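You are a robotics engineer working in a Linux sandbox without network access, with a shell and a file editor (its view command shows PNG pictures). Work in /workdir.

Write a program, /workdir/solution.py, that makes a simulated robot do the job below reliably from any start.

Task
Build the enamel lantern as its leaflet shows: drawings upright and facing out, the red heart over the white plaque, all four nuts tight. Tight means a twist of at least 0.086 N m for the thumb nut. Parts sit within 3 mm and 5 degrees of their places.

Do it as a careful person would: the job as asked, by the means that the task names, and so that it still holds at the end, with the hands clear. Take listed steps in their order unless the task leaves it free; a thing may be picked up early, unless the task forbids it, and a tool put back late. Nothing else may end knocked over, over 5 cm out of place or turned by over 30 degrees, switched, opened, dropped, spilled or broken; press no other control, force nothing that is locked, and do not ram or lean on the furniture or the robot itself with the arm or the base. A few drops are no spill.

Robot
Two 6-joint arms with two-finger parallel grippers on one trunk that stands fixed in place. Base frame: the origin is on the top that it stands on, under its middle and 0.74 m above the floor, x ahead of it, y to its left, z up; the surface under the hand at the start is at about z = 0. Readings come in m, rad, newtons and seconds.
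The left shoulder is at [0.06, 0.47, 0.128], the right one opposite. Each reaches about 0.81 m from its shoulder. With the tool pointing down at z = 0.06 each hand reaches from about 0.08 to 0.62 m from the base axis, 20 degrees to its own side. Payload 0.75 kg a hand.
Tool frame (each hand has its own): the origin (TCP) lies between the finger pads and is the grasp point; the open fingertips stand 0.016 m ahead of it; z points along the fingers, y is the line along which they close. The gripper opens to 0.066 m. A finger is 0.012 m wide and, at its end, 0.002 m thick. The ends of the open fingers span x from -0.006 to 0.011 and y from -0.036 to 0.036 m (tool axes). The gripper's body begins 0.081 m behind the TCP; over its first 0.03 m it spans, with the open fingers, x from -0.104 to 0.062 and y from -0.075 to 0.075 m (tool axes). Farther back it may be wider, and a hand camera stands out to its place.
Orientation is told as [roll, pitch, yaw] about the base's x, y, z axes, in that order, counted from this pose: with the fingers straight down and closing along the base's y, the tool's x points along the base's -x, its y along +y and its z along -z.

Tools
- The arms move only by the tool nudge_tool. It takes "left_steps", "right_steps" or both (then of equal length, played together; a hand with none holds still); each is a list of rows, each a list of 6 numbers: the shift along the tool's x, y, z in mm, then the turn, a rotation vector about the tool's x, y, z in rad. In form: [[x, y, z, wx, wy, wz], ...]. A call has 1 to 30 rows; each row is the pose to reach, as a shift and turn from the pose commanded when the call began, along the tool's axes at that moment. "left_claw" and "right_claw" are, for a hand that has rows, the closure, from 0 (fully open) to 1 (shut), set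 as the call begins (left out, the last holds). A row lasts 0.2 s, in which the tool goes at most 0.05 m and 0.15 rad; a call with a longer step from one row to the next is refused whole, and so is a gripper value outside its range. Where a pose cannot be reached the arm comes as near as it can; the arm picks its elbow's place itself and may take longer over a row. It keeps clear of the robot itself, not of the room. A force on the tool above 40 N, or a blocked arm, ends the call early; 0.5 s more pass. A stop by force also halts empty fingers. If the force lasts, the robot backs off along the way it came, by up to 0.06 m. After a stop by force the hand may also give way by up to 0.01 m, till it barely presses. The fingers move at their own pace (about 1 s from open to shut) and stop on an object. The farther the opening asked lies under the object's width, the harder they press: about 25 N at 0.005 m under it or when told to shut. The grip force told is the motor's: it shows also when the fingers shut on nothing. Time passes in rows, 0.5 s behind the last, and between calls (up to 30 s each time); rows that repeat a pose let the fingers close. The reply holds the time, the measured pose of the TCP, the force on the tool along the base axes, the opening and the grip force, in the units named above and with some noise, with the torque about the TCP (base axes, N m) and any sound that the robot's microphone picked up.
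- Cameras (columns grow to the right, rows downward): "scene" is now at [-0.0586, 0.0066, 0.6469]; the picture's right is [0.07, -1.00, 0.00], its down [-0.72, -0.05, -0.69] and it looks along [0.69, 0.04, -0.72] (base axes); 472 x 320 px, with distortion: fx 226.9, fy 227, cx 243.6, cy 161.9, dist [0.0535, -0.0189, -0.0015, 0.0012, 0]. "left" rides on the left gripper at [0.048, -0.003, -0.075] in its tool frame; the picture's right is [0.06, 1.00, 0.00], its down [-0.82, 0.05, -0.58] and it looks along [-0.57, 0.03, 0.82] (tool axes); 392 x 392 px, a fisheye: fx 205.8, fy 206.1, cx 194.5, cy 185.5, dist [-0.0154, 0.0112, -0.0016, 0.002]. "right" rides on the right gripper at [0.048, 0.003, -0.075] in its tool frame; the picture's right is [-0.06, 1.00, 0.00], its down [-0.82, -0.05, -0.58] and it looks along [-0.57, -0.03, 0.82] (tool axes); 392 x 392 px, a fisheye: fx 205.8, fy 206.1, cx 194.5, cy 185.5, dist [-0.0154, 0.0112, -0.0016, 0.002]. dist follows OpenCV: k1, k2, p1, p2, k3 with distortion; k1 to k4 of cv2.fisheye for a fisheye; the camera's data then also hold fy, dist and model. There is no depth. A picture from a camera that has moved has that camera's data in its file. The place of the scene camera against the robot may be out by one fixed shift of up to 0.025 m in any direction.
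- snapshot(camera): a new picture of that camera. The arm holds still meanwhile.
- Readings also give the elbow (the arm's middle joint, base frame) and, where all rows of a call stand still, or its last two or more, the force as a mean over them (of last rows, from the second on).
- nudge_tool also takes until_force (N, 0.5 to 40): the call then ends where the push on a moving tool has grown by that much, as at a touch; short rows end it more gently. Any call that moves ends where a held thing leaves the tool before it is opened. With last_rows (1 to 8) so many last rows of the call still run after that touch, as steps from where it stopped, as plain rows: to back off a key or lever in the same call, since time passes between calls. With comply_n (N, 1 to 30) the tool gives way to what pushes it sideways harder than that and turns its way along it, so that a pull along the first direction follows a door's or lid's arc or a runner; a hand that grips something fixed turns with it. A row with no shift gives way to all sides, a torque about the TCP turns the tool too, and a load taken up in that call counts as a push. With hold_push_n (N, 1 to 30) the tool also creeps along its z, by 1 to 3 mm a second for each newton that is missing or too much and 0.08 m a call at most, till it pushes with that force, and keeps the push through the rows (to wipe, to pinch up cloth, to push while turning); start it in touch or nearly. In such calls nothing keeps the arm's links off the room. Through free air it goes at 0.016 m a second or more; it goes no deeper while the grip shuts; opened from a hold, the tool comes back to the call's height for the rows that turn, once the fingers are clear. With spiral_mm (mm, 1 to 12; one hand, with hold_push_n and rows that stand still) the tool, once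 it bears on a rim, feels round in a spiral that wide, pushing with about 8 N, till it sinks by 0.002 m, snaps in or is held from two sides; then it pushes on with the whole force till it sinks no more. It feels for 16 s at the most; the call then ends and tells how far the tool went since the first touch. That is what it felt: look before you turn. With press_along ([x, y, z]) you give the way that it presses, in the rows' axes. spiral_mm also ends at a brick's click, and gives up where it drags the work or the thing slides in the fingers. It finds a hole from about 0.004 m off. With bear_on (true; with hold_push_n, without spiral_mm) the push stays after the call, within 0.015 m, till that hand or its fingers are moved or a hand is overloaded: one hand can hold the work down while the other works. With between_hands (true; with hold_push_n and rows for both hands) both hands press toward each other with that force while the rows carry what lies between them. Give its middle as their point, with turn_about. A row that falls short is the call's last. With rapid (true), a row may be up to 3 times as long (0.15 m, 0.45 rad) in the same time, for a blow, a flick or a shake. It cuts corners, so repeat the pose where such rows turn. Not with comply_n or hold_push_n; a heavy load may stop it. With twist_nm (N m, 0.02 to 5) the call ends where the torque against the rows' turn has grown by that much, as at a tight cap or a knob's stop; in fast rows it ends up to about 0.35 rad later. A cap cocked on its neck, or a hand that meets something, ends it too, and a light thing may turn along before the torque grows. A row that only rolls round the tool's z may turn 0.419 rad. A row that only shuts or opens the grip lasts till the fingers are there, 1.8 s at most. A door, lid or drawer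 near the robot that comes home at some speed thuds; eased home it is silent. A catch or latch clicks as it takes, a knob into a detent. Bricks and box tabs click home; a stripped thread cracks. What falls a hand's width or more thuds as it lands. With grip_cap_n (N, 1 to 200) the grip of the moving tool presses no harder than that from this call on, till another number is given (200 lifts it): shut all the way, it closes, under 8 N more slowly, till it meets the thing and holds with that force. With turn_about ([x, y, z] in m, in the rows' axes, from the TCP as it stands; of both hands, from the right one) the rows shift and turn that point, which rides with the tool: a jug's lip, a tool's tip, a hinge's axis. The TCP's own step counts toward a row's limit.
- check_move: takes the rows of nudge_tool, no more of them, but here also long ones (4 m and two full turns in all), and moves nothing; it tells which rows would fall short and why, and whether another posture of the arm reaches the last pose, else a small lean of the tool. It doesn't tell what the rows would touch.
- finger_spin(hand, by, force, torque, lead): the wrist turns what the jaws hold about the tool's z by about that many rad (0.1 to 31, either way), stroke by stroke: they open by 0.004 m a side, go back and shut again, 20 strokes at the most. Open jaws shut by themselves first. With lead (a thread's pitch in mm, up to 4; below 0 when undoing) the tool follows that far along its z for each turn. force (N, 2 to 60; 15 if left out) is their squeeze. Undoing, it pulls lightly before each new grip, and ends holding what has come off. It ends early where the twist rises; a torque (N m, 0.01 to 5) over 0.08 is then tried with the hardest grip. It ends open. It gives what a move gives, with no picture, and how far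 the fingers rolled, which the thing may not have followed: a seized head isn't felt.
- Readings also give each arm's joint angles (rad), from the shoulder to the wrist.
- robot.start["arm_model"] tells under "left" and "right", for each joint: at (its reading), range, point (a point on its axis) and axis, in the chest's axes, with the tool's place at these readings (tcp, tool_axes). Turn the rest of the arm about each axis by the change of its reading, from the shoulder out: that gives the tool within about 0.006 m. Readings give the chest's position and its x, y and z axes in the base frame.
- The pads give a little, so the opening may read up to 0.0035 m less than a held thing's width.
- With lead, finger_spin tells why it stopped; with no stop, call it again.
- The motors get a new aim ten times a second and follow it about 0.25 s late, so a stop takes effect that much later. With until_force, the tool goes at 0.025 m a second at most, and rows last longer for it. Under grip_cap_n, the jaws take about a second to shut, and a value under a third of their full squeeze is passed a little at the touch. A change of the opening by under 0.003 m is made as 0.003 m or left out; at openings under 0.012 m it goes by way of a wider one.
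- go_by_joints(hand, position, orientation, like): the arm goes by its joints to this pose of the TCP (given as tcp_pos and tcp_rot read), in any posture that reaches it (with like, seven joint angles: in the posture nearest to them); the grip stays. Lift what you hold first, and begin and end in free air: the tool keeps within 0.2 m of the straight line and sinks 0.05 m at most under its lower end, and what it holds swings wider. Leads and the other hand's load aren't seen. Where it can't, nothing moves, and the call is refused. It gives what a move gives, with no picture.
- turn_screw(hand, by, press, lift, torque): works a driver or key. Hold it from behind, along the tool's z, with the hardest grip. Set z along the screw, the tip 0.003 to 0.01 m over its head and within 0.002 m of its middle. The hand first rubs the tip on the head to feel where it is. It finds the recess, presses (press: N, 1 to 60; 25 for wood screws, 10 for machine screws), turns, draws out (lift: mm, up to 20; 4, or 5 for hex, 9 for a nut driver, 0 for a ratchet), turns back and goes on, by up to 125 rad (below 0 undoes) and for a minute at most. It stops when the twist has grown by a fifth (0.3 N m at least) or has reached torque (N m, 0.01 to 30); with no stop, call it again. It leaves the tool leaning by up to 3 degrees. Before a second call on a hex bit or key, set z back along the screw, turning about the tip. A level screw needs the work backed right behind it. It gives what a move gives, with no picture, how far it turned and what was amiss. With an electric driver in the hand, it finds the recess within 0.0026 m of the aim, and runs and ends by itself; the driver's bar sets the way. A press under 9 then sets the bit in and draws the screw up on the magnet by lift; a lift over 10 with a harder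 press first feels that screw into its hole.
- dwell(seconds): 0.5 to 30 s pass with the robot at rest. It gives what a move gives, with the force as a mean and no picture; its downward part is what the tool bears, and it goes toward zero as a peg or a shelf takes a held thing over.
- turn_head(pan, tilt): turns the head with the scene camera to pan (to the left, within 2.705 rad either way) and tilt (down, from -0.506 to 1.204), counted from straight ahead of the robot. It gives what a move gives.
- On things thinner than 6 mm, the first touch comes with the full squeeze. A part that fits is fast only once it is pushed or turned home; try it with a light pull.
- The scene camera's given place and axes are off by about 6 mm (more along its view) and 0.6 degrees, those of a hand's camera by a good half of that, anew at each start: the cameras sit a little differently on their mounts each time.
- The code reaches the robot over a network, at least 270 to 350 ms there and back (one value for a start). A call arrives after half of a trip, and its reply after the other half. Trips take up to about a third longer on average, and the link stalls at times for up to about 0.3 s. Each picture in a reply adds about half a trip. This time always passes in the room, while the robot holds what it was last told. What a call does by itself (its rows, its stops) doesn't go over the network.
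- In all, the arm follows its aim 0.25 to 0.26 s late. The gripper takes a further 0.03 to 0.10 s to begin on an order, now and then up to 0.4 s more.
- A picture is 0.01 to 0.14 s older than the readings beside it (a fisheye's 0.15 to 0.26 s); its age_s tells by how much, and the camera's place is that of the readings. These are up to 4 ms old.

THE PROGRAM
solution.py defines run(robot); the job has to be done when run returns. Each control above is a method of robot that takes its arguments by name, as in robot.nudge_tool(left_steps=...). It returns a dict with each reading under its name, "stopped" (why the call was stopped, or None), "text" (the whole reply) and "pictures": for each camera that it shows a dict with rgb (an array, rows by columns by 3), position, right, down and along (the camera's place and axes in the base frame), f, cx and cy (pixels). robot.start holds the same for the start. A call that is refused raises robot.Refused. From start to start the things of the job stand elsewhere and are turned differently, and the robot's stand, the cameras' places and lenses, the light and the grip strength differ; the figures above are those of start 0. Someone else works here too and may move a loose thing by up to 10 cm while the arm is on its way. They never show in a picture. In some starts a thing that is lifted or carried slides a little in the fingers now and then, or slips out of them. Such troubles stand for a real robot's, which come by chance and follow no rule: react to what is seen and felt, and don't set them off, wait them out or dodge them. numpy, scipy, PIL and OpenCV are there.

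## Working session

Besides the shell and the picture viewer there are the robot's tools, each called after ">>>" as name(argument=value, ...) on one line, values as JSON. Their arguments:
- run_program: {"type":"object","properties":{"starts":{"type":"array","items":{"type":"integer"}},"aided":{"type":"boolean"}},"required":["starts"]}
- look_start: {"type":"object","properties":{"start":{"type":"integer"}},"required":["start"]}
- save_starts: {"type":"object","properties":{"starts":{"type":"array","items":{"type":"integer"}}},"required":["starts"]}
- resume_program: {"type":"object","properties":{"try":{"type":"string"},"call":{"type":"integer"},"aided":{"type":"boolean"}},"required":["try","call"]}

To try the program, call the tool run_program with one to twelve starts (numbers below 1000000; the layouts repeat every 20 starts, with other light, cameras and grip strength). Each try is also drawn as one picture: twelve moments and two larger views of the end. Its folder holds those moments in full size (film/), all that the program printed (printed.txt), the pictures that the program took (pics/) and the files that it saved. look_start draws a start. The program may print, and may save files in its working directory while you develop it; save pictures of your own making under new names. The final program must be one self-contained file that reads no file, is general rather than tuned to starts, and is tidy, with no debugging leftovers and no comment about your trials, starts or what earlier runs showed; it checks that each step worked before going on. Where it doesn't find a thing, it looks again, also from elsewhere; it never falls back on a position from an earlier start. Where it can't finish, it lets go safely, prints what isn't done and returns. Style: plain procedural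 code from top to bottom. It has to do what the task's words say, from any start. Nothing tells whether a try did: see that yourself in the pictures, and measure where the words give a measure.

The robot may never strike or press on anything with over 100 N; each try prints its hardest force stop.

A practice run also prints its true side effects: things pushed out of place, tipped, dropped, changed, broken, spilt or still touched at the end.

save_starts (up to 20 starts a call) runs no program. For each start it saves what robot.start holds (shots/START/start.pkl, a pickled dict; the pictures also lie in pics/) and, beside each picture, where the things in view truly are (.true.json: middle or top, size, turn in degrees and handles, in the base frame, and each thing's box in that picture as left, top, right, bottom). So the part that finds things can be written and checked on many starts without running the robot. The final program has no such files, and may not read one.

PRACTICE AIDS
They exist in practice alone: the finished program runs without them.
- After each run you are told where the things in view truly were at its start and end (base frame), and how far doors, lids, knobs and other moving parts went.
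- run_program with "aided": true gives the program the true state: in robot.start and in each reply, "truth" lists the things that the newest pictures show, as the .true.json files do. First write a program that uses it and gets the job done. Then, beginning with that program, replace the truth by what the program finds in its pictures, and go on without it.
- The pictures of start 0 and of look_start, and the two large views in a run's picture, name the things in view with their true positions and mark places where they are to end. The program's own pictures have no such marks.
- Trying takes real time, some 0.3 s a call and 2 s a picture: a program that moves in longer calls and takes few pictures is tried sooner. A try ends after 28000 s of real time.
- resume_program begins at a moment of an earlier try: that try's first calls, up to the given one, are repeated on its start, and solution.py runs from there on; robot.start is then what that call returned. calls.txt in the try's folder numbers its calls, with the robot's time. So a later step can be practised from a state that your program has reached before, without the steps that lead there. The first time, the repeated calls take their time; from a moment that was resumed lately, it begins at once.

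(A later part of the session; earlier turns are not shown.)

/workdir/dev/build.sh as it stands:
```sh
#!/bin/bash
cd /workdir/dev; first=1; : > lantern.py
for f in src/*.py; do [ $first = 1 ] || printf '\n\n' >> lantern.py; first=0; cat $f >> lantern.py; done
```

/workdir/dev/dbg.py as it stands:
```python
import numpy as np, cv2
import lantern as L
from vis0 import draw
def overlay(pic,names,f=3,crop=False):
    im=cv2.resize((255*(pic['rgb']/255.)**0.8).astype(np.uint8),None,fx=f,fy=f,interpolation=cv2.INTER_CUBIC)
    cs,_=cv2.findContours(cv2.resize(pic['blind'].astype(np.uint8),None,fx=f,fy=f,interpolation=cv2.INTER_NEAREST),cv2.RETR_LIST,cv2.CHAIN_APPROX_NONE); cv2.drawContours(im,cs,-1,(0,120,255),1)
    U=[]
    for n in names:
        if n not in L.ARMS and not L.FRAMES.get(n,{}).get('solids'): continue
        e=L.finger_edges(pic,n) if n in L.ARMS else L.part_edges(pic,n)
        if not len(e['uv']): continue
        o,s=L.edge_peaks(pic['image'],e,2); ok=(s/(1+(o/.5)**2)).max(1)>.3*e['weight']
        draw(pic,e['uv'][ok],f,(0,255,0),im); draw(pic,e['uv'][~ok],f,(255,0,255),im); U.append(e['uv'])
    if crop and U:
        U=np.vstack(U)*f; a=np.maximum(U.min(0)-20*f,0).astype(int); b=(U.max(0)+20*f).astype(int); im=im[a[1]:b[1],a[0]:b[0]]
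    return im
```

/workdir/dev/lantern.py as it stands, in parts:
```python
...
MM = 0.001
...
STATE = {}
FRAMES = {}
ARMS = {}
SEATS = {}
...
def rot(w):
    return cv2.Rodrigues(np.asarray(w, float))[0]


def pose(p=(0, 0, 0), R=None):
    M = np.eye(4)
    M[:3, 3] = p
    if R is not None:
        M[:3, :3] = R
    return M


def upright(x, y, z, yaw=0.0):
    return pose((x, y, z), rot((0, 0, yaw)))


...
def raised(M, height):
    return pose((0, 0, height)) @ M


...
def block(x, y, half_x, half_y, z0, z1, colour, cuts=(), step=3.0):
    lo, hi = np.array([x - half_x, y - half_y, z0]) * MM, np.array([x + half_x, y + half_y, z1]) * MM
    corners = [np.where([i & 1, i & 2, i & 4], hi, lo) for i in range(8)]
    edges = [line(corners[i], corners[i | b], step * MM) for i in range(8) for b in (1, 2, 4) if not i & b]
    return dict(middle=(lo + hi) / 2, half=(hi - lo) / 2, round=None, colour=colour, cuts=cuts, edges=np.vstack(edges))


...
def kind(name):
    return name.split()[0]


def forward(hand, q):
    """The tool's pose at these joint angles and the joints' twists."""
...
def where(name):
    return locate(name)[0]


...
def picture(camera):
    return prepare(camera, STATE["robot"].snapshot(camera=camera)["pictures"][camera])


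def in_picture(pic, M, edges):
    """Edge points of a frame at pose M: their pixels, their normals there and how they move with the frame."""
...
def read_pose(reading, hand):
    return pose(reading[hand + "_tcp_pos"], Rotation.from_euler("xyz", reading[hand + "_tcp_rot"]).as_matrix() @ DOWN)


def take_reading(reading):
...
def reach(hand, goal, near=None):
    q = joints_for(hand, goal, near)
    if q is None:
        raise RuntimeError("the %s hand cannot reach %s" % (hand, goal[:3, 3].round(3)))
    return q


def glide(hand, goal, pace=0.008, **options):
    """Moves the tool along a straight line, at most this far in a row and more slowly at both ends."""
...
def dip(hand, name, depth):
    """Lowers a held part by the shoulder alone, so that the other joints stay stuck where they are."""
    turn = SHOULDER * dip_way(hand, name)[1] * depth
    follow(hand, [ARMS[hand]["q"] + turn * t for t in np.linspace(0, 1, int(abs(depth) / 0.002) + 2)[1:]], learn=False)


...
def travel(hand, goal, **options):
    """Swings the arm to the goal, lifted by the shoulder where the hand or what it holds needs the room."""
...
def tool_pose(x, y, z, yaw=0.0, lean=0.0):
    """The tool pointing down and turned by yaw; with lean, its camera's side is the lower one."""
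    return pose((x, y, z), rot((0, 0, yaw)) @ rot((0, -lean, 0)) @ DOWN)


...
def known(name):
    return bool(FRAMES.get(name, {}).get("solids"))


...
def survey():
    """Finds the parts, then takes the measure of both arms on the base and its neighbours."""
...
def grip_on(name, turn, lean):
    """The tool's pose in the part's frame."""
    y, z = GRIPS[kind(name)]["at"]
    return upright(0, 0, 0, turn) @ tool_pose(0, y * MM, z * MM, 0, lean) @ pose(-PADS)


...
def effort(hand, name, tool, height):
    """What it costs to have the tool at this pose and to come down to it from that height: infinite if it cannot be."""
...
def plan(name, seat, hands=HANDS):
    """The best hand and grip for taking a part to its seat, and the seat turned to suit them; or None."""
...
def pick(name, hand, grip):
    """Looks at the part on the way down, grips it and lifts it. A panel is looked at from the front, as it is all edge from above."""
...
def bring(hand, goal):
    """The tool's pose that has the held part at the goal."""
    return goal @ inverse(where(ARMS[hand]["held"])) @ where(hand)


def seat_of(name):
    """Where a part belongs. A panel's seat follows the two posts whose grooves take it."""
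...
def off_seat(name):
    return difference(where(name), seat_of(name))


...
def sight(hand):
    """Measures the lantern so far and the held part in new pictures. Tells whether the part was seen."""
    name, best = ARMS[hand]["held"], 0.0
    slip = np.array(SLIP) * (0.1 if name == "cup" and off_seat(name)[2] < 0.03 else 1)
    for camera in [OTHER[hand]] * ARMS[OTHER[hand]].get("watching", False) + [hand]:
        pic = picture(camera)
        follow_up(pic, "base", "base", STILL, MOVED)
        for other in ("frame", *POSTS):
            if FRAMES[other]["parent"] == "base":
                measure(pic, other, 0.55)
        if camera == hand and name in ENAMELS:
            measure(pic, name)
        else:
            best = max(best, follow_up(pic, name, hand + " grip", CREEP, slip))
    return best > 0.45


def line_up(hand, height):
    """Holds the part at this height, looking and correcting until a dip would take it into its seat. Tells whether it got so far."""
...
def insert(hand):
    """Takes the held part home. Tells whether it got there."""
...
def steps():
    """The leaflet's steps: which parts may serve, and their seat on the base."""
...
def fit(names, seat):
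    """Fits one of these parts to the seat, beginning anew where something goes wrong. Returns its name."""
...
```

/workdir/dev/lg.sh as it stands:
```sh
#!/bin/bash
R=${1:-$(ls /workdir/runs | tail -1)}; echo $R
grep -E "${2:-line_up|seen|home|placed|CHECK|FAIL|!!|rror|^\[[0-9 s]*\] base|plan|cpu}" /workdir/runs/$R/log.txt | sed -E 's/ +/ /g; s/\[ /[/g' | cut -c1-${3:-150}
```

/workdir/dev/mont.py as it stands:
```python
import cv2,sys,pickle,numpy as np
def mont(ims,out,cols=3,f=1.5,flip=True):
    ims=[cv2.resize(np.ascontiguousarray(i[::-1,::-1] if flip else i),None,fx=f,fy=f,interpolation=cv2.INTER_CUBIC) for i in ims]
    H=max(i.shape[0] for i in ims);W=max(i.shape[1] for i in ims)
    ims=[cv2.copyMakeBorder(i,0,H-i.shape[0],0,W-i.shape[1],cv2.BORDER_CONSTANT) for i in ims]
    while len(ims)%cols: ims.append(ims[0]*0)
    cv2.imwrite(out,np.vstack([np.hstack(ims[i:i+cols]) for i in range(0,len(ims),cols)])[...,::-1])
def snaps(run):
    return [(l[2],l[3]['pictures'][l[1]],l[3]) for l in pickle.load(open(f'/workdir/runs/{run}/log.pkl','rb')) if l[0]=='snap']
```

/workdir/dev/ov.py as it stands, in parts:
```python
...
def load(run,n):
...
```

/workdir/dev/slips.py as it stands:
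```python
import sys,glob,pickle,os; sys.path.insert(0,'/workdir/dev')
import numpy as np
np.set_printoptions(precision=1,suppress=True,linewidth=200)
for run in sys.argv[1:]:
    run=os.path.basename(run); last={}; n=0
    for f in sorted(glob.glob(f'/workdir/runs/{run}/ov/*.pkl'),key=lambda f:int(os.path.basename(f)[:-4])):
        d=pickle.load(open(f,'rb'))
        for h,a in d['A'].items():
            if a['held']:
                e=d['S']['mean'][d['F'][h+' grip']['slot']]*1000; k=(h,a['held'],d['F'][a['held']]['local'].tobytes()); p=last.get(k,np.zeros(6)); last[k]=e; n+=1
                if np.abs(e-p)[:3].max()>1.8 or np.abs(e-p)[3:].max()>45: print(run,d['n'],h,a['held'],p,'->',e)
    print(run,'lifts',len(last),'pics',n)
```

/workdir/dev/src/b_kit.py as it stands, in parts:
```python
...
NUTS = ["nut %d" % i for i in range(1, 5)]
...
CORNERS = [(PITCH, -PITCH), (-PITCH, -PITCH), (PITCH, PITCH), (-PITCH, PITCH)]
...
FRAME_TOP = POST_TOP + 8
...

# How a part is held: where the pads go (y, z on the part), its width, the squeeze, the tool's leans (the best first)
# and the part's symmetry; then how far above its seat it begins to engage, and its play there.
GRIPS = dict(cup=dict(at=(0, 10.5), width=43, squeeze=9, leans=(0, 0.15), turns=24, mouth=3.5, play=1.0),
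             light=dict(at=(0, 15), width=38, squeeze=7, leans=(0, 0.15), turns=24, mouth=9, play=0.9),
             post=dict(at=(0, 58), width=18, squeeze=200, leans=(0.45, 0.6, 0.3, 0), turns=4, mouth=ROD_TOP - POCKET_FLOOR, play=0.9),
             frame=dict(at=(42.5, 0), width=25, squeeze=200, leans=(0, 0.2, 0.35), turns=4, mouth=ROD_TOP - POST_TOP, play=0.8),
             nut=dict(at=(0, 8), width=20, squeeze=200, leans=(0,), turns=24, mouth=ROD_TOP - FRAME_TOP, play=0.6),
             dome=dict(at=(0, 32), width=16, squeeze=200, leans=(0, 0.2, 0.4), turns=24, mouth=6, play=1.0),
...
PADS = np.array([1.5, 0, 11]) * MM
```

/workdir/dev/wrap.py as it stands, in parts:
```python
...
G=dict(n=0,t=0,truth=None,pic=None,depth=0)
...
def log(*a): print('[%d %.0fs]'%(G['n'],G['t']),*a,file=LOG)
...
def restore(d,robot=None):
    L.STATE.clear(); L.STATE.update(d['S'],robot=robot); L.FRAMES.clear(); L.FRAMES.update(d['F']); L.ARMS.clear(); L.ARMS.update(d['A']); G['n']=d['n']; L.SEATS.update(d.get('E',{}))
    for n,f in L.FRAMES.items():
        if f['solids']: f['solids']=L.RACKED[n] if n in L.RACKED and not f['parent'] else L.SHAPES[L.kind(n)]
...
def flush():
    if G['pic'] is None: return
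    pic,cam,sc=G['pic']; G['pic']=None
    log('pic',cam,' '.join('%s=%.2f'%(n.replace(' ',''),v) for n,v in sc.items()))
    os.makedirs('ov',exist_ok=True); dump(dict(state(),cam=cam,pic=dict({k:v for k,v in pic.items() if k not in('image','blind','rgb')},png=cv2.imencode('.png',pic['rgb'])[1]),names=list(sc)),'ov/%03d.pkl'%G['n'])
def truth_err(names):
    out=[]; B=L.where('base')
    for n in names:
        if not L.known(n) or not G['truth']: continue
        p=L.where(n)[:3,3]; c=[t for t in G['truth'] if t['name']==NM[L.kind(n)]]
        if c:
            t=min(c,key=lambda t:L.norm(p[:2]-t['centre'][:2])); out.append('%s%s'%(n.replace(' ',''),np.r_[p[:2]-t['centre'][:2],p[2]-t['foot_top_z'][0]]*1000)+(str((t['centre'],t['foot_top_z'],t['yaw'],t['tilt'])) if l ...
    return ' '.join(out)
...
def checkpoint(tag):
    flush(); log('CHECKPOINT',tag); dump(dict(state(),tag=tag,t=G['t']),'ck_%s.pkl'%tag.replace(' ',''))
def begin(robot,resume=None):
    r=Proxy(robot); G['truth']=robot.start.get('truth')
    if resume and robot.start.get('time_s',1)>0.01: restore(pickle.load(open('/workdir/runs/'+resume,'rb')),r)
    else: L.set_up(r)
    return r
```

```bash
cd /workdir; bash dev/lg.sh 026_start4 "seen|home|placed|CHECK|FAIL|!!|rror|^\[[0-9 s]*\] base|cpu" 170; grep -c line_up runs/026_start4/log.txt; python dev/slips.py runs/026_start4 | tail -20
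```

```text
026_start4
[29 70s] base[-2.4 -0.6 -1. ] frame[-3.2 -1.4 -0.2] dome[-2.2 -1.4 5.3] light[-0.8 0.4 -0.2] cup[-1.8 0.1 -0.2] red[-7.7 -0.8 0. ] blue[-7.1 -1.1 0. ] green[-6.9 -1. 0. ]
[29 70s] CHECKPOINT cup0
[86 198s] seen -3.3999160047279955 [0.3 1.5 0.1 21.7 9.2 -1.2]
[87 200s] home [0.7 -0.5 -1.5 -6. -0.7 1.2]
[90 205s] placed [0.2 -0. -1.1 0.2 -0.5 0. ]
[91 208s] base[-2.1 -0.3 -1. ]([0.23, -0.04, 0.057], [0.006, 0.109], -90.0, 0) cup[-2.9 -0.3 -1.5]([0.231, -0.04, 0.027], [0.022, 0.032], 60.0, 0)
[91 208s] CHECKPOINT light1
[99 230s] !! nudge_tool stopped in row 10 (left hand): the held thing left the tool; the commanded pose is now the measured one []
[99 230s] FAIL the light is no longer in the left hand
[138 319s] seen -5.899400069558091 [-0.4 1. 3.1 15.7 8.4 -2.2]
[139 322s] home [0.1 -1.3 -0.4 -5.1 2.7 -2.1]
[142 327s] placed [-0.7 -0.6 0. 0.2 -0.2 0. ]
[143 330s] base[-2.4 -0.5 -1. ]([0.23, -0.04, 0.057], [0.006, 0.109], -90.0, 0) light[-2.1 -1. -0.5]([0.229, -0.04, 0.032], [0.023, 0.041], -71.0, 0)
[143 330s] CHECKPOINT post2
[168 381s] seen -8.065235034446061 [0.3 -0.9 81.9 15.6 5.2 -1. ]
[172 394s] home [0.1 -0.6 0.4 -3.6 0.4 0.5]
[175 399s] placed [0.1 -0.2 0. 0.2 1. 4. ]
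[176 401s] base[-1.9 -0.4 -1. ]([0.23, -0.04, 0.057], [0.006, 0.109], -90.0, 0) post4[-1.8 -1.6 -0. ]([0.271, -0.08, 0.057], [0.019, 0.094], -90.0, 0)
[176 401s] CHECKPOINT post3
[199 449s] seen -6.752487873552357 [-0.2 0. 83.2 20.5 5.7 4.6]
[203 462s] home [0.9 -2.2 4.6 -9.8 -2.6 0. ]
[206 467s] placed [-0.1 -0.2 0. 0.3 -0.1 2.9]
[207 469s] base[-0.7 -1.7 -1.1]([0.23, -0.04, 0.057], [0.006, 0.109], -90.0, 0) post3[-0.9 -1.8 -0.1]([0.189, -0.081, 0.057], [0.019, 0.094], -90.0, 0)
[207 469s] CHECKPOINT post4
[229 512s] seen -7.643251139663118 [-0.7 0.3 82.4 18. 11.6 -2.3]
[233 526s] home [-0.1 -1.1 0.5 -4.6 0.8 -3.8]
[236 530s] placed [-0.3 -0.3 0.6 1.4 3.4 -6.8]
[237 532s] base[-1.5 -1.2 -1.1]([0.23, -0.04, 0.057], [0.006, 0.109], -90.0, 0) post2[-0.8 -1.4 0.5]([0.27, 0.001, 0.057], [0.019, 0.094], -90.0, 0)
[237 532s] CHECKPOINT post5
[259 575s] seen -5.6399443921001655 [-0.1 -1. 84.4 18.3 6.9 -0.5]
[264 590s] home [0.4 -0.7 0.9 -1.8 -0.3 -0.1]
[267 595s] placed [0.3 -0.3 0. 0.7 0.9 0.9]
[268 597s] base[-1.9 -2. -1.1]([0.23, -0.039, 0.057], [0.006, 0.109], -90.0, 0) post1[-1.7 -2.4 -0.1]([0.189, 0.002, 0.057], [0.019, 0.094], -90.0, 0)
[268 597s] CHECKPOINT yellow6
[293 654s] seen -4.717717687677925 [-1.3 -0.9 65.3 -17.3 16.1 2.8]
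[299 675s] home [0.1 0.7 0.7 2.9 0.7 3.3]
[302 680s] placed [-0.1 0.4 1. 7.4 -1. 6. ]
[303 682s] base[-1.7 -1.8 -1.1]([0.23, -0.039, 0.057], [0.006, 0.109], -90.0, 0) yellow[-1.6 -0.7 0.9]([0.23, -0.081, 0.059], [0.024, 0.093], 0.0, 0)
[303 682s] CHECKPOINT red7
[348 778s] seen -5.998345463754939 [-0.1 0. 64. -18.8 7.5 1.1]
[354 799s] home [0.5 2.5 1.1 10.7 -3.5 -6.6]
[357 804s] placed [-0.3 -0.2 0.1 -0.5 5.7 -5.3]
[358 806s] base[-1.8 -1.8 -1.1]([0.23, -0.039, 0.057], [0.006, 0.109], -90.0, 0) red[-2.2 -1.9 -0. ]([0.189, -0.039, 0.059], [0.024, 0.093], -90.0, 0)
[358 806s] CHECKPOINT blue8
[395 888s] seen -5.585177792246626 [0.5 -1.2 64.4 -25.4 3.4 1.7]
[401 908s] home [-0.3 0.4 0.2 5.5 -0.1 0. ]
[404 913s] placed [-0.1 -0.2 0. 0.2 0. 8. ]
[405 915s] base[-2. -1.8 -1.1]([0.23, -0.039, 0.057], [0.006, 0.109], -90.0, 0) blue[-1. -1.8 -0.1]([0.229, 0.002, 0.059], [0.024, 0.093], -180.0, 0)
[405 915s] CHECKPOINT green9
[434 980s] seen -6.526602995120784 [-0. -1.1 63.5 -23.3 9.8 -0. ]
[440 1000s] home [0.8 1.4 0.6 4.3 -1.8 -3. ]
[443 1004s] placed [-0.1 0.1 0.1 -0. 2.3 -4.8]
[444 1006s] base[-2.1 -1.8 -1.1]([0.23, -0.039, 0.057], [0.006, 0.109], -90.0, 0) green[-2.1 -2.7 -0. ]([0.271, -0.038, 0.059], [0.024, 0.093], 91.0, 0)
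[444 1006s] CHECKPOINT frame10
[464 1046s] seen -6.212505756833534 [0.1 -0.5 8.8 -25.8 7. -0.6]
[465 1050s] home [0. 1.2 -0.4 0.2 2. -2. ]
[468 1055s] placed [0.6 0.6 0. 0.1 -0.8 -0. ]
[469 1057s] base[-2.6 -1.2 -1.1]([0.23, -0.039, 0.057], [0.006, 0.109], -90.0, 0) frame[-2. -0.7 -0.1]([0.23, -0.039, 0.098], [0.094, 0.102], -90.0, 0)
[469 1057s] CHECKPOINT end
[469 1057s] cpu 69.114568904
64
026_start4 418 right green [0. 0. 0. 0. 0. 0.] -> [ 4.4 -0.   9.2  1.4  1.   6. ]
026_start4 lifts 11 pics 136
```

```bash
cd /workdir; for r in 005_start1 005_start4 005_start9 009_start2 009_start8 026_start4; do echo $r; ls -l --time-style=full-iso runs/$r | awk 'NR>1{print $7,$9}' | head -5 | tr '\n' ' '; echo; ls -l --time-style=full-iso runs/$r/pics | awk 'NR>1{print $7}' | sort | sed -n '1p;$p' | tr '\n' ' '; ls runs/$r/pics | wc -l; done; head -c 600 runs/026_start4/calls.txt; cut -d' ' -f2- runs/026_start4/calls.txt | awk '{print $3}' | sort | uniq -c | sort -rn | head -5; nproc; du -sh runs; df -h /workdir | tail -1
```

```text
005_start1
00:00:00.000000000 calls.txt 00:19:54.257397021 film 00:00:00.000000000 film.png 00:19:47.289396766 log.pkl 00:19:45.687127459 pics 
00:00:00.000000000 00:00:00.000000000 94
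005_start4
00:00:00.000000000 calls.txt 00:19:53.689397000 film 00:00:00.000000000 film.png 00:19:45.677396707 log.pkl 00:19:44.070359215 pics 
00:00:00.000000000 00:00:00.000000000 94
005_start9
00:00:00.000000000 calls.txt 00:20:03.089397344 film 00:00:00.000000000 film.png 00:19:55.477397066 log.pkl 00:19:53.771595107 pics 
00:00:00.000000000 00:00:00.000000000 94
009_start2
00:00:00.000000000 calls.txt 01:30:18.033610491 ck_survey.pkl 01:34:14.149560026 film 00:00:00.000000000 film.png 01:34:03.114178405 log.txt 
00:00:00.000000000 00:00:00.000000000 196
009_start8
00:00:00.000000000 calls.txt 01:30:16.552752310 ck_survey.pkl 01:34:13.429560000 film 00:00:00.000000000 film.png 01:34:02.273559592 log.txt 
00:00:00.000000000 00:00:00.000000000 196
026_start4
00:00:00.000000000 calls.txt 09:41:04.212998382 ck_blue8.pkl 09:21:32.463600474 ck_cup0.pkl 09:48:27.263392024 ck_end.pkl 09:47:10.618641023 ck_frame10.pkl 
00:00:00.000000000 00:00:00.000000000 364
1 3.4 s nudge_tool
2 5.8 s nudge_tool
3 6.1 s snapshot
4 8.7 s nudge_tool
5 9.0 s snapshot
6 13.4 s nudge_tool
7 15.8 s nudge_tool
8 16.1 s snapshot
9 18.7 s nudge_tool
10 19.0 s snapshot
11 19.5 s snapshot
12 28.6 s nudge_tool
13 30.5 s nudge_tool
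14 30.8 s snapshot
15 35.0 s nudge_tool
16 35.3 s snapshot
17 40.5 s nudge_tool
18 41.7 s nudge_tool
19 42.0 s snapshot
20 47.1 s nudge_tool
21 52.0 s nudge_tool
22 53.6 s nudge_tool
23 54.0 s snapshot
24 58.4 s nudge_tool
25 58.7 s snapshot
26 63.8 s nudge_tool
27 65.0 s nudge_tool
28 65.3 s snapshot
29 70.3 s nudge_tool
30 78.2 s nudge_tool
31 79.    290 nudge_tool
    179 snapshot
2
887M	runs
/dev/vda        252G  2.6G   79G   4% /
```

```bash
cd /workdir; sed -E 's/ +/ /g; s/\[ /[/g' runs/026_start4/log.txt | sed -n '/CHECKPOINT cup0/,/CHECKPOINT light1/p' | cut -c1-150 | grep -vE "settle|pic " | head -60; python dev/ov.py 026_start4 468,464 2
```

```text
[29 70s] CHECKPOINT cup0
[29 70s] plan cup left [249.3 64. 27.3 0. 0. -785.4]
[31 80s] travel l 20 at [248.9 64.5 72.6] miss [-0.4 0.5 0.3] dq [1.6 -1.6 1.5 -3.1 1.2 4.4] F [-1.6 2.1 -0.8] op 65.9
[33 82s] glide l 5 at [249.6 61.8 52.1] miss [1.1 -1.9 1.6] dq [-0.7 0.7 -7. 0.8 0.2 1. ] F [0.4 -1.7 0.8] op 58.8
[35 86s] glide l 7 at [249.3 65.1 29. ] miss [1. 1.3 0. ] dq [-0.8 -1.8 3.2 -6. -0.6 -1.1] F [-0.6 1.6 -0.4] op 58.8
[37 93s] glide l 12 at [248.4 65.6 70.6] miss [-0.4 0.8 -3.8] dq [0.2 5.7 4.2 -0.5 -3.5 -3.7] F [1. -1.5 -1.1] op 42.5
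[39 97s] travel l 12 at [229.9 -43.1 141.9] miss [2.2 -1.4 -0.7] dq [-2. 12.5 -20.1 -3.4 8.2 -5.4] F [1.5 -6.3 0.2] op 42.5
[41 101s] glide l 9 at [228.1 -39.4 60.3] miss [0.7 2.3 -0.4] dq [-0.8 -3.6 8.3 -4.3 0.7 2. ] F [0.5 0.4 0.1] op 42.5
[43 106s] glide l 14 at [229.9 -40.6 151. ] miss [1.3 -0.9 0. ] dq [0.1 0.9 -1.3 -5. -5.1 -2.3] F [2.2 -6.8 1.7] op 42.5
[45 110s] glide l 10 at [228.3 -38.8 61.2] miss [0.5 2.7 0.4] dq [-0.7 -5.1 7.8 -4.2 3.9 1.1] F [-1.8 5.7 -1.1] op 42.5
[47 115s] glide l 14 at [229. -40.7 153.8] miss [0.6 -1.7 -0.6] dq [-0.5 9.2 -14.5 1. 3.6 -4.8] F [-0.5 -1.1 -0.9] op 42.5
[49 119s] glide l 10 at [228. -39.1 61.3] miss [-0. 2.2 0.6] dq [-0.1 -9.6 15.6 -3. -5.7 2.9] F [-1.1 3.5 -0.9] op 42.5
[50 119s] line_up cup [0.1 -3. -11.1 -0.9 2.3 -2.8] sd [0.2 0.3 0.6 13.7 6.2 6.7]
[52 123s] line_up cup [0.4 -0.6 0.3 -2.1 1.7 1. ] sd [0.2 0.3 0.5 13.7 6.2 6.7]
[55 133s] glide l 16 at [229. -43.6 151.4] miss [0.7 -1. -0.9] dq [-0.7 10.2 -15.5 -0. 7.5 -3.7] F [-0.9 2.9 -1.6] op 42.5
[57 137s] glide l 10 at [228.7 -40. 63.4] miss [0.7 1.5 2.8] dq [-1.5 -13.3 14.9 -1.6 -8.2 -3.6] F [-0.6 2.3 -1.1] op 42.5
[58 137s] line_up cup [-0.7 -1.6 -13.7 13.2 3.6 2.2] sd [0.2 0.4 0.7 23.3 6.3 6.9]
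[61 146s] glide l 15 at [228.9 -44.1 144.6] miss [0.5 -1.2 -1. ] dq [-0.6 8.2 -11.6 0.7 3.9 0.6] F [1.2 -2.6 1.1] op 42.5
[63 150s] glide l 9 at [227.6 -40.7 61.2] miss [-0.3 0.8 0.6] dq [0.4 -4. 5.5 -0.8 -1.1 2.2] F [-1.1 0.9 0. ] op 42.5
[64 150s] line_up cup [0.6 -1.5 -11.2 -0.6 0.4 -2.3] sd [0.2 0.3 0.6 19.6 6.3 7. ]
[67 160s] glide l 16 at [228.6 -42.8 153.4] miss [-1.1 -1.4 -1.4] dq [2.5 7.4 -8.9 0.2 2.9 0.2] F [-0.3 1.6 -1.1] op 42.5
[69 164s] glide l 10 at [227.4 -40.9 62.7] miss [-0.6 0.6 2.1] dq [-0.2 -7.6 6.8 2.6 -2. 3.4] F [0.2 -1.5 0.3] op 42.5
[71 169s] glide l 14 at [226.1 -40.6 148.6] miss [-1.3 0.3 -1.3] dq [2.6 3.6 -2.2 -1.6 5.8 0.6] F [-2.4 7.1 -3. ] op 42.5
[73 172s] glide l 9 at [227.6 -43.2 62.8] miss [-0.4 -1.6 2. ] dq [1.1 -4. 0.5 1.5 -6.3 2.8] F [1.6 -3.9 0.3] op 42.5
[74 172s] line_up cup [0.3 1.5 -12.7 11.6 1.8 -2.3] sd [0.2 0.3 0.5 16.8 6.3 7.2]
[77 182s] glide l 16 at [226.7 -42.5 151.4] miss [0.6 -1. -3.6] dq [-0.7 15.1 -15.6 0.5 8. -3.5] F [2.6 -9.5 2.1] op 42.5
[79 186s] glide l 10 at [228.4 -40.9 66.1] miss [0.5 0.7 5.3] dq [-3.2 -14.9 9.4 5.4 -4.4 0.1] F [1.3 -3.2 1.2] op 42.5
[80 186s] line_up cup [-0.2 -0.8 -15.9 13.4 -2. -4.2] sd [0.2 0.3 0.5 15.9 6.3 7.3]
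[82 190s] line_up cup [0.6 -1.6 0.5 -3.5 -0. -3.2] sd [0.1 0.3 0.5 15.6 6.3 7.3]
[84 195s] line_up cup [-0.4 -0.5 1.7 0.6 -5.6 1.3] sd [0.2 0.3 0.5 15.4 6.3 7.3]
[85 198s] dip l 4 at [228.6 -41. 43.7] miss [0.2 -0.3 2.5] dq [-0.5 -6.1 2.6 0.7 -2.6 -0.5] F [-1.5 4.5 1. ] op 42.5
[85 198s] dipped -2.9948462822751436
[86 198s] seen -3.3999160047279955 [0.3 1.5 0.1 21.7 9.2 -1.2]
[87 200s] glide l 2 at [228.7 -42.3 42.2] miss [0.7 -0.3 0.5] dq [-1.5 -3.2 4.1 1.3 -6.8 -0.5] F [0.6 -1.6 1.5] op 42.5
[87 200s] home [0.7 -0.5 -1.5 -6. -0.7 1.2]
[89 205s] glide l 7 at [227.7 -39.8 61.7] miss [-0.9 2.3 -5.5] dq [0.5 2.3 14.2 -0.6 -6.2 1.7] F [0.6 -2.1 -0.9] op 54.8
[90 205s] placed [0.2 -0. -1.1 0.2 -0.5 0. ]
[91 208s] glide l 6 at [228.1 -40.5 138.5] miss [0.3 -0.7 -1.5] dq [-0.5 4.2 -2.7 0.7 -1.2 -0.2] F [-3.3 9. -2.4] op 54.8
[91 208s] base[-2.1 -0.3 -1. ]([0.23, -0.04, 0.057], [0.006, 0.109], -90.0, 0) cup[-2.9 -0.3 -1.5]([0.231, -0.04, 0.027], [0.022, 0.032], 60.0, 0)
[91 208s] CHECKPOINT light1
```

```bash
cd /workdir; sed -E 's/ +/ /g; s/\[ /[/g' runs/026_start4/log.txt | sed -n '/CHECKPOINT cup0/,/CHECKPOINT light1/p' | grep "pic " | cut -c1-50 | tr '\n' ';'; python dev/ovc.py 026_start4 '34:cup!,38:cup!,42:cup!,54:cup!,86:cup!,34:cup,38:cup,42:cup,54:cup,86:cup' 320 5
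```

```text
[32 80s] pic left cup=0.59;[34 82s] pic left cup=0.63;[38 93s] pic left cup=0.66;[40 97s] pic left base=0.71 cup=0.73;[42 101s] pic left base=0.61 cup=0.44;[44 106s] pic left base=0.69 cup=0.67;[46 110s] pic left base=0.59 cup=0.45;[48 115s] pic left base=0.67 cup=0.68;[50 119s] pic left base=0.59 cup=0.52;[52 123s] pic left base=0.62 cup=0.49;[54 128s] pic left base=0.61 cup=0.38;[56 133s] pic left base=0.71 cup=0.68;[58 137s] pic left base=0.61 cup=0.47;[60 141s] pic left base=0.62 cup=0.44;[62 146s] pic left base=0.69 cup=0.73;[64 150s] pic left base=0.62 cup=0.47;[66 154s] pic left base=0.61 cup=0.47;[68 160s] pic left base=0.68 cup=0.66;[70 164s] pic left base=0.61 cup=0.48;[72 169s] pic left base=0.69 cup=0.73;[74 172s] pic left base=0.63 cup=0.53;[76 177s] pic left base=0.60 cup=0.38;[78 182s] pic left base=0.67 cup=0.74;[80 186s] pic left base=0.60 cup=0.51;[82 190s] pic left base=0.62 cup=0.49;[84 195s] pic left base=0.61 cup=0.48;[86 198s] pic left base=0.61 cup=0.48;[90 205s] pic left base=0.62 cup=0.63;
```

View /workdir/tmp/a.png

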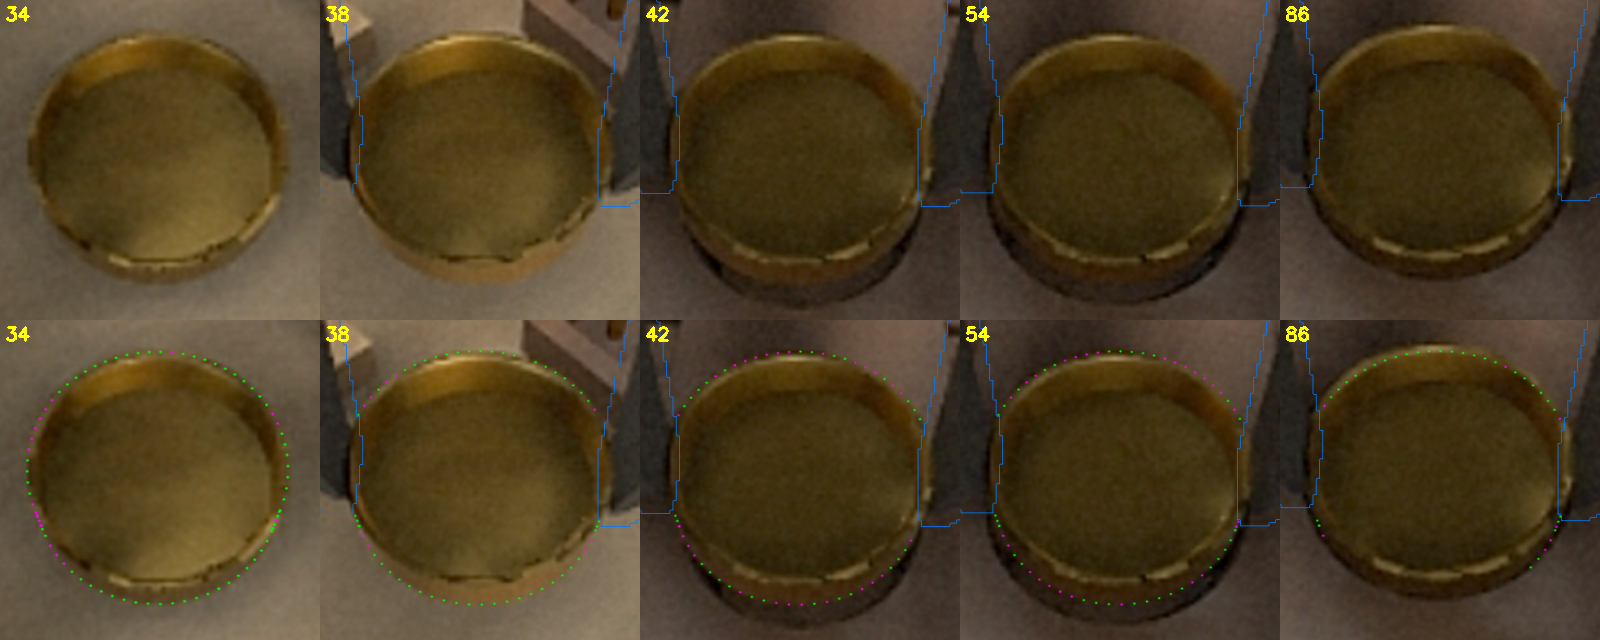

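```bash
cd /workdir; python - <<'E'
p='dev/src/g_handling.py'; s=open(p).read()
s=s.replace("    return best > 0.45\n","    return best > (0.3 if name == \"cup\" else 0.45)\n")
s=s.replace("""    y, z = GRIPS[kind(name)]["at"]
    return upright(0, 0, 0, turn) @ tool_pose(0, y * MM, z * MM, 0, lean) @ pose(-PADS)""","""    return upright(0, 0, 0, turn) @ tool_pose(*np.array(GRIPS[kind(name)]["at"]) * MM, 0, lean) @ pose(-PADS)""")
open(p,'w').write(s)
p='dev/src/b_kit.py'; s=open(p).read()
s=s.replace("dict(at=(","dict(at=(0, ").replace("nut=dict(at=(0, 0, 8)","nut=dict(at=(-1.5, 0, 8)").replace("where the pads go (y, z on the part)","where the pads go on it")
open(p,'w').write(s)
E
bash dev/build.sh
cat > dev/nut1.py <<'E'
def tr(hand,tag):
    pic=L.picture(hand); flush()
    c=[t for t in G['truth'] if t['name'] in('thumb nut','lantern base') and t['centre'][2]>0.05]
    log(tag,'TRUE',[(t['name'][:5],t['centre'],t['foot_top_z'],t['yaw'],t['tilt']) for t in c],'tool',where(hand)[:3,3]*1000,'q6 %.2f'%ARMS[hand]['q'][5],'T',np.array(STATE['reading'][hand+'_ft_torque'])*1000)
    return pic
def roll(hand,angle,dz=0,**o):
    n=int(abs(angle)/0.4)+1; rows=[[0,0,dz*k/n,0,0,angle*k/n] for k in range(1,n+1)]
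    r=STATE['robot'].nudge_tool(**{hand+'_steps':rows},**o); take_reading(r); a=ARMS[hand]
    a['aim']=read_pose(r,hand) if r['stopped'] else a['aim']@pose((0,0,dz*MM),rot((0,0,angle)))
def nut_on(corner):
    seat=pose((CORNERS[corner][0]*MM,CORNERS[corner][1]*MM,FRAME_TOP*MM))
    name=min((n for n in NUTS if known(n) and not FRAMES[n]['parent']),key=lambda n:where(n)[1,3])
    hand,grip,SEATS[name]=plan(name,seat); log('plan',name,hand)
    pick(name,hand,grip)
    M=bring(hand,raised(seat_of(name),0.03)); q=reach(hand,M); sgn=np.sign(forward(hand,q)[1][3:,5]@M[:3,2])
    SEATS[name]=SEATS[name]@upright(0,0,0,-sgn*(-sgn*2.6-q[5]))
    travel(hand,bring(hand,raised(seat_of(name),0.032))); sight(hand); tr(hand,'high')
    glide(hand,bring(hand,raised(seat_of(name),0.021)),pace=0.015)
    log('lined',line_up(hand,0.0105)); tr(hand,'lined')
    dip(hand,name,off_seat(name)[2]-0.007+0.006); sight(hand); log('dipped',off_seat(name)*1000); tr(hand,'dipped')
    return hand,name
E
cat > solution.py <<'E'
import sys; sys.path.insert(0,'/workdir/dev')
from wrap import *
from lantern import *
exec(open('/workdir/dev/nut1.py').read())
def run(robot):
    r=begin(robot,None)
    try:
        L.survey(); log(truth_err(L.PARTS))
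        for i,(names,seat) in enumerate(steps()):
            if kind(names[0]) in('post','frame'):
                checkpoint('%s%d'%(kind(names[0]),i)); n=L.fit(names,seat); log(truth_err(['base',n]))
        checkpoint('nuts')
        hand,name=nut_on(3); checkpoint('dipped')
        for k in range(3):
            roll(hand,1.8); sight(hand); log('rolled',off_seat(name)*1000); tr(hand,'rolled')
        checkpoint('rolled')
        for k in range(2):
            take_reading(r.finger_spin(hand=hand,by=12,lead=0.7,torque=0.11)); tr(hand,'spun')
        checkpoint('end')
    except Exception: log(traceback.format_exc())
    flush()
E
```

```text
(no output)
```

>>> run_program(starts=[2,8,3], aided=true)

```text
start 2: the program ran to its end; ended at 433 s after 202 calls; force stops 0; side effects: none; picture: runs/027_start2/film.png
truly, at the start (base frame, m): lantern base middle [0.243, -0.037, 0.057], turned -90.0 degrees; candle cup middle [0.264, 0.088, 0.011], turned 90.0 degrees; tea light middle [0.241, 0.168, 0.015], turned -64.0 degrees; grooved post middle [0.354, 0.077, 0.058], turned -90.0 degrees; grooved post middle [0.354, 0.137, 0.058], turned -90.0 degrees; grooved post middle [0.355, 0.197, 0.058], turned -90.0 degrees; grooved post middle [0.355, 0.257, 0.058], turned -90.0 degrees; red heart panel middle [0.359, -0.278, 0.045], turned -90.0 degrees; yellow star panel middle [0.294, -0.177, 0.045], turned -90.0 degrees; green leaf panel middle [0.293, -0.277, 0.045], turned -90.0 degrees; blue flower panel middle [0.36, -0.178, 0.045], turned -90.0 degrees; top frame middle [0.191, -0.221, 0.019], turned -90.0 degrees; copper dome middle [0.232, 0.27, 0.024], turned -14.0 degrees; thumb nut middle [0.179, 0.079, 0.014], turned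 90.0 degrees; thumb nut middle [0.179, 0.139, 0.014], turned 90.0 degrees; thumb nut middle [0.18, 0.199, 0.014], turned 90.0 degrees
truly, at the end (base frame, m): lantern base middle [0.242, -0.035, 0.057], turned -91.0 degrees; candle cup middle [0.264, 0.088, 0.011], turned 90.0 degrees; tea light middle [0.241, 0.168, 0.015], turned -64.0 degrees; grooved post middle [0.202, 0.007, 0.057], turned -92.0 degrees; grooved post middle [0.285, 0.005, 0.057], turned -91.0 degrees; grooved post middle [0.201, -0.075, 0.057], turned -91.0 degrees; grooved post middle [0.283, -0.077, 0.057], turned 179.0 degrees; red heart panel middle [0.359, -0.278, 0.045], turned -90.0 degrees; yellow star panel middle [0.294, -0.177, 0.045], turned -90.0 degrees; green leaf panel middle [0.293, -0.277, 0.045], turned -90.0 degrees; blue flower panel middle [0.36, -0.178, 0.045], turned -90.0 degrees; top frame middle [0.242, -0.034, 0.098], turned -91.0 degrees; copper dome middle [0.232, 0.27, 0.024], turned -14.0 degrees; thumb nut middle [0.179, 0.079, 0.014], turned 90.0 degrees; thumb nut middle [0.18, 0.139, 0.014], turned 90.0 degrees; thumb nut middle [0.18, 0.199, 0.014], turned 90.0 degrees

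start 8: the program ran to its end; ended at 398 s after 183 calls; force stops 0; side effects: none; picture: runs/027_start8/film.png
truly, at the start (base frame, m): lantern base middle [0.237, -0.045, 0.057], turned -89.0 degrees; candle cup middle [0.255, 0.08, 0.011], turned 91.0 degrees; tea light middle [0.238, 0.189, 0.015], turned 11.0 degrees; grooved post middle [0.345, 0.071, 0.058], turned -89.0 degrees; grooved post middle [0.345, 0.131, 0.058], turned -89.0 degrees; grooved post middle [0.344, 0.191, 0.058], turned -89.0 degrees; grooved post middle [0.343, 0.251, 0.058], turned -89.0 degrees; red heart panel middle [0.358, -0.284, 0.045], turned -89.0 degrees; yellow star panel middle [0.291, -0.184, 0.045], turned -89.0 degrees; green leaf panel middle [0.292, -0.284, 0.045], turned -89.0 degrees; blue flower panel middle [0.357, -0.184, 0.045], turned -89.0 degrees; top frame middle [0.189, -0.231, 0.019], turned -89.0 degrees; copper dome middle [0.162, 0.351, 0.018], turned -40.0 degrees; thumb nut middle [0.17, 0.069, 0.014], turned 91.0 degrees; thumb nut middle [0.17, 0.129, 0.014], turned 91.0 degrees; thumb nut middle [0.286, 0.17, 0.014], turned 158.0 degrees
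truly, at the end (base frame, m): lantern base middle [0.236, -0.04, 0.057], turned -90.0 degrees; candle cup middle [0.255, 0.08, 0.011], turned 91.0 degrees; tea light middle [0.238, 0.189, 0.015], turned 11.0 degrees; grooved post middle [0.195, 0.001, 0.057], turned -88.0 degrees; grooved post middle [0.277, 0.001, 0.057], turned -90.0 degrees; grooved post middle [0.196, -0.081, 0.057], turned -179.0 degrees; grooved post middle [0.277, -0.081, 0.057], turned 180.0 degrees; red heart panel middle [0.358, -0.284, 0.045], turned -89.0 degrees; yellow star panel middle [0.291, -0.184, 0.045], turned -89.0 degrees; green leaf panel middle [0.292, -0.284, 0.045], turned -89.0 degrees; blue flower panel middle [0.357, -0.184, 0.045], turned -89.0 degrees; top frame middle [0.236, -0.039, 0.098], turned -90.0 degrees; copper dome middle [0.162, 0.351, 0.018], turned -40.0 degrees; thumb nut middle [0.171, 0.069, 0.014], turned 91.0 degrees; thumb nut middle [0.17, 0.129, 0.014], turned 91.0 degrees; thumb nut middle [0.286, 0.171, 0.014], turned 158.0 degrees

start 3: the program ran to its end; ended at 461 s after 210 calls; force stops 0; side effects: none; picture: runs/027_start3/film.png
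truly, at the start (base frame, m): lantern base middle [0.288, -0.007, 0.057], turned -88.0 degrees; candle cup middle [0.309, 0.1, 0.011], turned -97.0 degrees; tea light middle [0.31, 0.17, 0.015], turned 42.0 degrees; grooved post middle [0.394, 0.112, 0.058], turned -88.0 degrees; grooved post middle [0.391, 0.172, 0.058], turned -88.0 degrees; grooved post middle [0.389, 0.232, 0.058], turned -88.0 degrees; grooved post middle [0.386, 0.292, 0.058], turned -88.0 degrees; red heart panel middle [0.417, -0.242, 0.045], turned -88.0 degrees; yellow star panel middle [0.347, -0.145, 0.045], turned -88.0 degrees; green leaf panel middle [0.351, -0.245, 0.045], turned -88.0 degrees; blue flower panel middle [0.413, -0.143, 0.045], turned -88.0 degrees; top frame middle [0.246, -0.194, 0.019], turned -88.0 degrees; copper dome middle [0.413, 0.412, 0.018], turned 114.0 degrees; thumb nut middle [0.219, 0.105, 0.014], turned 92.0 degrees; thumb nut middle [0.216, 0.165, 0.014], turned 92.0 degrees; thumb nut middle [0.223, 0.234, 0.014], turned 51.0 degrees
truly, at the end (base frame, m): lantern base middle [0.288, -0.006, 0.057], turned -88.0 degrees; candle cup middle [0.309, 0.1, 0.011], turned -97.0 degrees; tea light middle [0.31, 0.17, 0.015], turned 42.0 degrees; grooved post middle [0.246, 0.034, 0.057], turned -88.0 degrees; grooved post middle [0.327, 0.036, 0.057], turned -177.0 degrees; grooved post middle [0.249, -0.048, 0.057], turned -178.0 degrees; grooved post middle [0.331, -0.046, 0.057], turned -178.0 degrees; red heart panel middle [0.416, -0.242, 0.045], turned -88.0 degrees; yellow star panel middle [0.346, -0.145, 0.045], turned -88.0 degrees; green leaf panel middle [0.351, -0.245, 0.045], turned -88.0 degrees; blue flower panel middle [0.412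, -0.143, 0.045], turned -88.0 degrees; top frame middle [0.288, -0.005, 0.098], turned -88.0 degrees; copper dome middle [0.413, 0.412, 0.018], turned 114.0 degrees; thumb nut middle [0.219, 0.105, 0.014], turned 92.0 degrees; thumb nut middle [0.216, 0.165, 0.014], turned 92.0 degrees; thumb nut middle [0.223, 0.234, 0.014], turned 51.0 degrees
```

```bash
cd /workdir; for s in 2 8 3; do sed -E 's/ +/ /g; s/\[ /[/g' runs/027_start$s/log.txt | sed -n '/CHECKPOINT nuts/,$p' | cut -c1-170 | tail -14; ls -l --time-style=full-iso runs/027_start$s/log.txt | awk '{print $7}'; done
```

```text
[202 433s] CHECKPOINT nuts
[202 433s] Traceback (most recent call last):
 File "solution.py", line 13, in run
 hand,name=nut_on(3); checkpoint('dipped')
 ~~~~~~^^^
 File "<string>", line 13, in nut_on
TypeError: cannot unpack non-iterable NoneType object

10:05:13.258680592
[183 398s] CHECKPOINT nuts
[183 398s] Traceback (most recent call last):
 File "solution.py", line 13, in run
 hand,name=nut_on(3); checkpoint('dipped')
 ~~~~~~^^^
 File "<string>", line 13, in nut_on
TypeError: cannot unpack non-iterable NoneType object

10:04:11.614678339
[210 460s] CHECKPOINT nuts
[210 460s] Traceback (most recent call last):
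 File "solution.py", line 13, in run
 hand,name=nut_on(3); checkpoint('dipped')
 ~~~~~~^^^
 File "<string>", line 13, in nut_on
TypeError: cannot unpack non-iterable NoneType object

10:05:00.438680124
```

```bash
cd /workdir/tmp; cat > t.py <<'E'
import sys; sys.path.insert(0,'/workdir/dev')
from wrap import *
from lantern import *
for s in (2,8,3):
    restore(pickle.load(open(f'/workdir/runs/027_start{s}/ck_nuts.pkl','rb')))
    for n in NUTS+['dome','cup','light']: print(n,known(n) and where(n)[:3,3]*1000,end='; ')
    name=min((n for n in NUTS if known(n) and not FRAMES[n]['parent']),key=lambda n:where(n)[1,3])
    seat=pose((CORNERS[3][0]*MM,CORNERS[3][1]*MM,FRAME_TOP*MM))
    print(); print(name,[round(effort('left',name,where(name)@grip_on(name,t,0),0.045),2) for t in np.arange(0,6.2,0.8)],[round(effort('left',name,where('base')@seat@grip_on(name,t,0),0.045),2) for t in np.arange(0,6.2,0.8)])
E
python t.py; grep -h "^\[[0-9 s]*\] base.*dome" ../runs/027*/log.txt | sed -E 's/ +/ /g; s/\[ /[/g'
```

```text
nut 1 [183.6 141.4   4.1]; nut 2 [184.  201.9   4. ]; nut 3 [142.6 249.2   4. ]; nut 4 [183.4  80.7   4.2]; dome [234.3 274.1   4.4]; cup [267.8  90.6   5.7]; light [244.6 170.9   5.7]; 
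nut 4 [inf, inf, inf, inf, inf, inf, inf, inf] [np.float64(1.09), np.float64(1.23), np.float64(1.33), np.float64(1.28), np.float64(1.15), np.float64(1.05), np.float64(0.92), np.float64(1.0)]
nut 1 [176.1 131.    4. ]; nut 2 [176.5  70.6   4. ]; nut 3 [201.1 251.7   3.8]; nut 4 [293.7 172.4   4.1]; dome [166.  350.3   2.2]; cup [260.7  81.2   6. ]; light [244.2 190.5   5.5]; 
nut 2 [inf, inf, inf, inf, inf, inf, inf, inf] [np.float64(1.04), np.float64(1.17), np.float64(1.28), np.float64(1.24), np.float64(1.11), np.float64(1.0), np.float64(0.87), np.float64(0.94)]
nut 1 [271.4 364.9   3.5]; nut 2 [223.1 237.6   4. ]; nut 3 [219.2 107.6   4.1]; nut 4 [216.8 167.9   4.2]; dome [410.7 414.1   2.2]; cup [309.9 103.1   4.8]; light [310.5 172.5   5.8]; 
nut 3 [inf, inf, inf, inf, inf, inf, inf, inf] [inf, inf, inf, inf, inf, inf, inf, inf]
[30 72s] base[4.1 2.9 -0.9] frame[5.2 1.4 0.1] dome[2.1 5.2 -1.3] light[3.6 4. -0.2] cup[4. 3.6 -0.1] red[3.5 3.5 0. ] blue[3. 3.3 0. ] green[3.1 2.5 0. ] yellow[2.4 2.7 0. ] post1[4.9 4.3 0.1] post2[5. 4.6 0. ] post3[3.4 4.8 0. ] post4[3.9 5.2 0.1] nut1[4.6 3.3 -1.8] nut2[4. 3.9 -1.9] nut3[-37.6 51.2 -1.9] nut4[4.6 2.5 -1.7]
[32 76s] base[-0.7 2. -0.9] frame[-0.9 1.2 0.1] dome[-3.6 3.6 2.7] light[-0.6 3.1 -0. ] cup[-0.2 3.6 -0.9] red[-4.1 1.7 0. ] blue[-3.8 3.1 0. ] green[-3.3 1.7 0. ] yellow[-5.1 2.2 0. ] post1[-0.4 3.3 0.2] post2[0.2 4. 0. ] post3[-1.5 3.9 0. ] post4[0.7 5.2 0. ] nut1[46.8 132. -2.3] nut2[-1.3 4.3 -1.9] nut3[-1.1 2.9 -1.8] nut4[-0.6 3.3 -1.7]
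[30 71s] base[3.6 1.4 -0.5] frame[3.5 1.2 0.1] dome[3.7 0.4 2.3] light[5.7 2.5 -0.4] cup[5.2 2.1 0. ] red[1.1 0.8 0. ] blue[0.7 1.5 0. ] green[0.8 0.8 0. ] yellow[1.3 1.2 0. ] post1[6.1 1.9 0. ] post2[6.3 2.6 -0. ] post3[5.4 2.2 -0. ] post4[5.3 2.7 -0.1] nut1[5.6 3. -2. ] nut2[5.9 2.6 -2. ] nut3[-85.3 82.8 -2.2] nut4[7.2 3.4 -1.9]
```

```bash
cd /workdir/tmp; grep "pic left" ../runs/026_start4/log.txt | grep -E "yellow|red|blue|green" | awk '{print $1}' | tr -d '[' | tr '\n' ' '; cat > t.py <<'E'
import sys; sys.path.insert(0,'/workdir/dev')
from ov import *
ims=[]
for n in eval(sys.argv[1]):
    pic,d=load('026_start4',n); f=2
    im=cv2.resize(np.clip(255*(pic['rgb']/255.)**0.5,0,255).astype(np.uint8),None,fx=f,fy=f,interpolation=cv2.INTER_CUBIC)
    b=L.block(-21,0,83,75,-111,-81,L.WAX,step=4)['edges']
    uv=L.in_picture(pic,L.where('right'),b)['uv']
    for u,v in uv: cv2.circle(im,(int(u*f+.5),int(v*f+.5)),1,(255,0,255),-1)
    ims.append(np.ascontiguousarray(im[::-1,::-1]))
mont(ims,'/workdir/tmp/a.png',cols=2,f=1,flip=False)
E
python t.py "[279,312]" 2>&1 | tail -1
```

```text
283 286 289 292 317 320 323 326 329 332 335 338 341 344 347 373 376 379 382 385 388 391 394 418 421 424 427 430 433 ValueError: 279 is not in list
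```

```bash
cd /workdir/tmp; python t.py "[292,347]"
```

```text
(no output)
```

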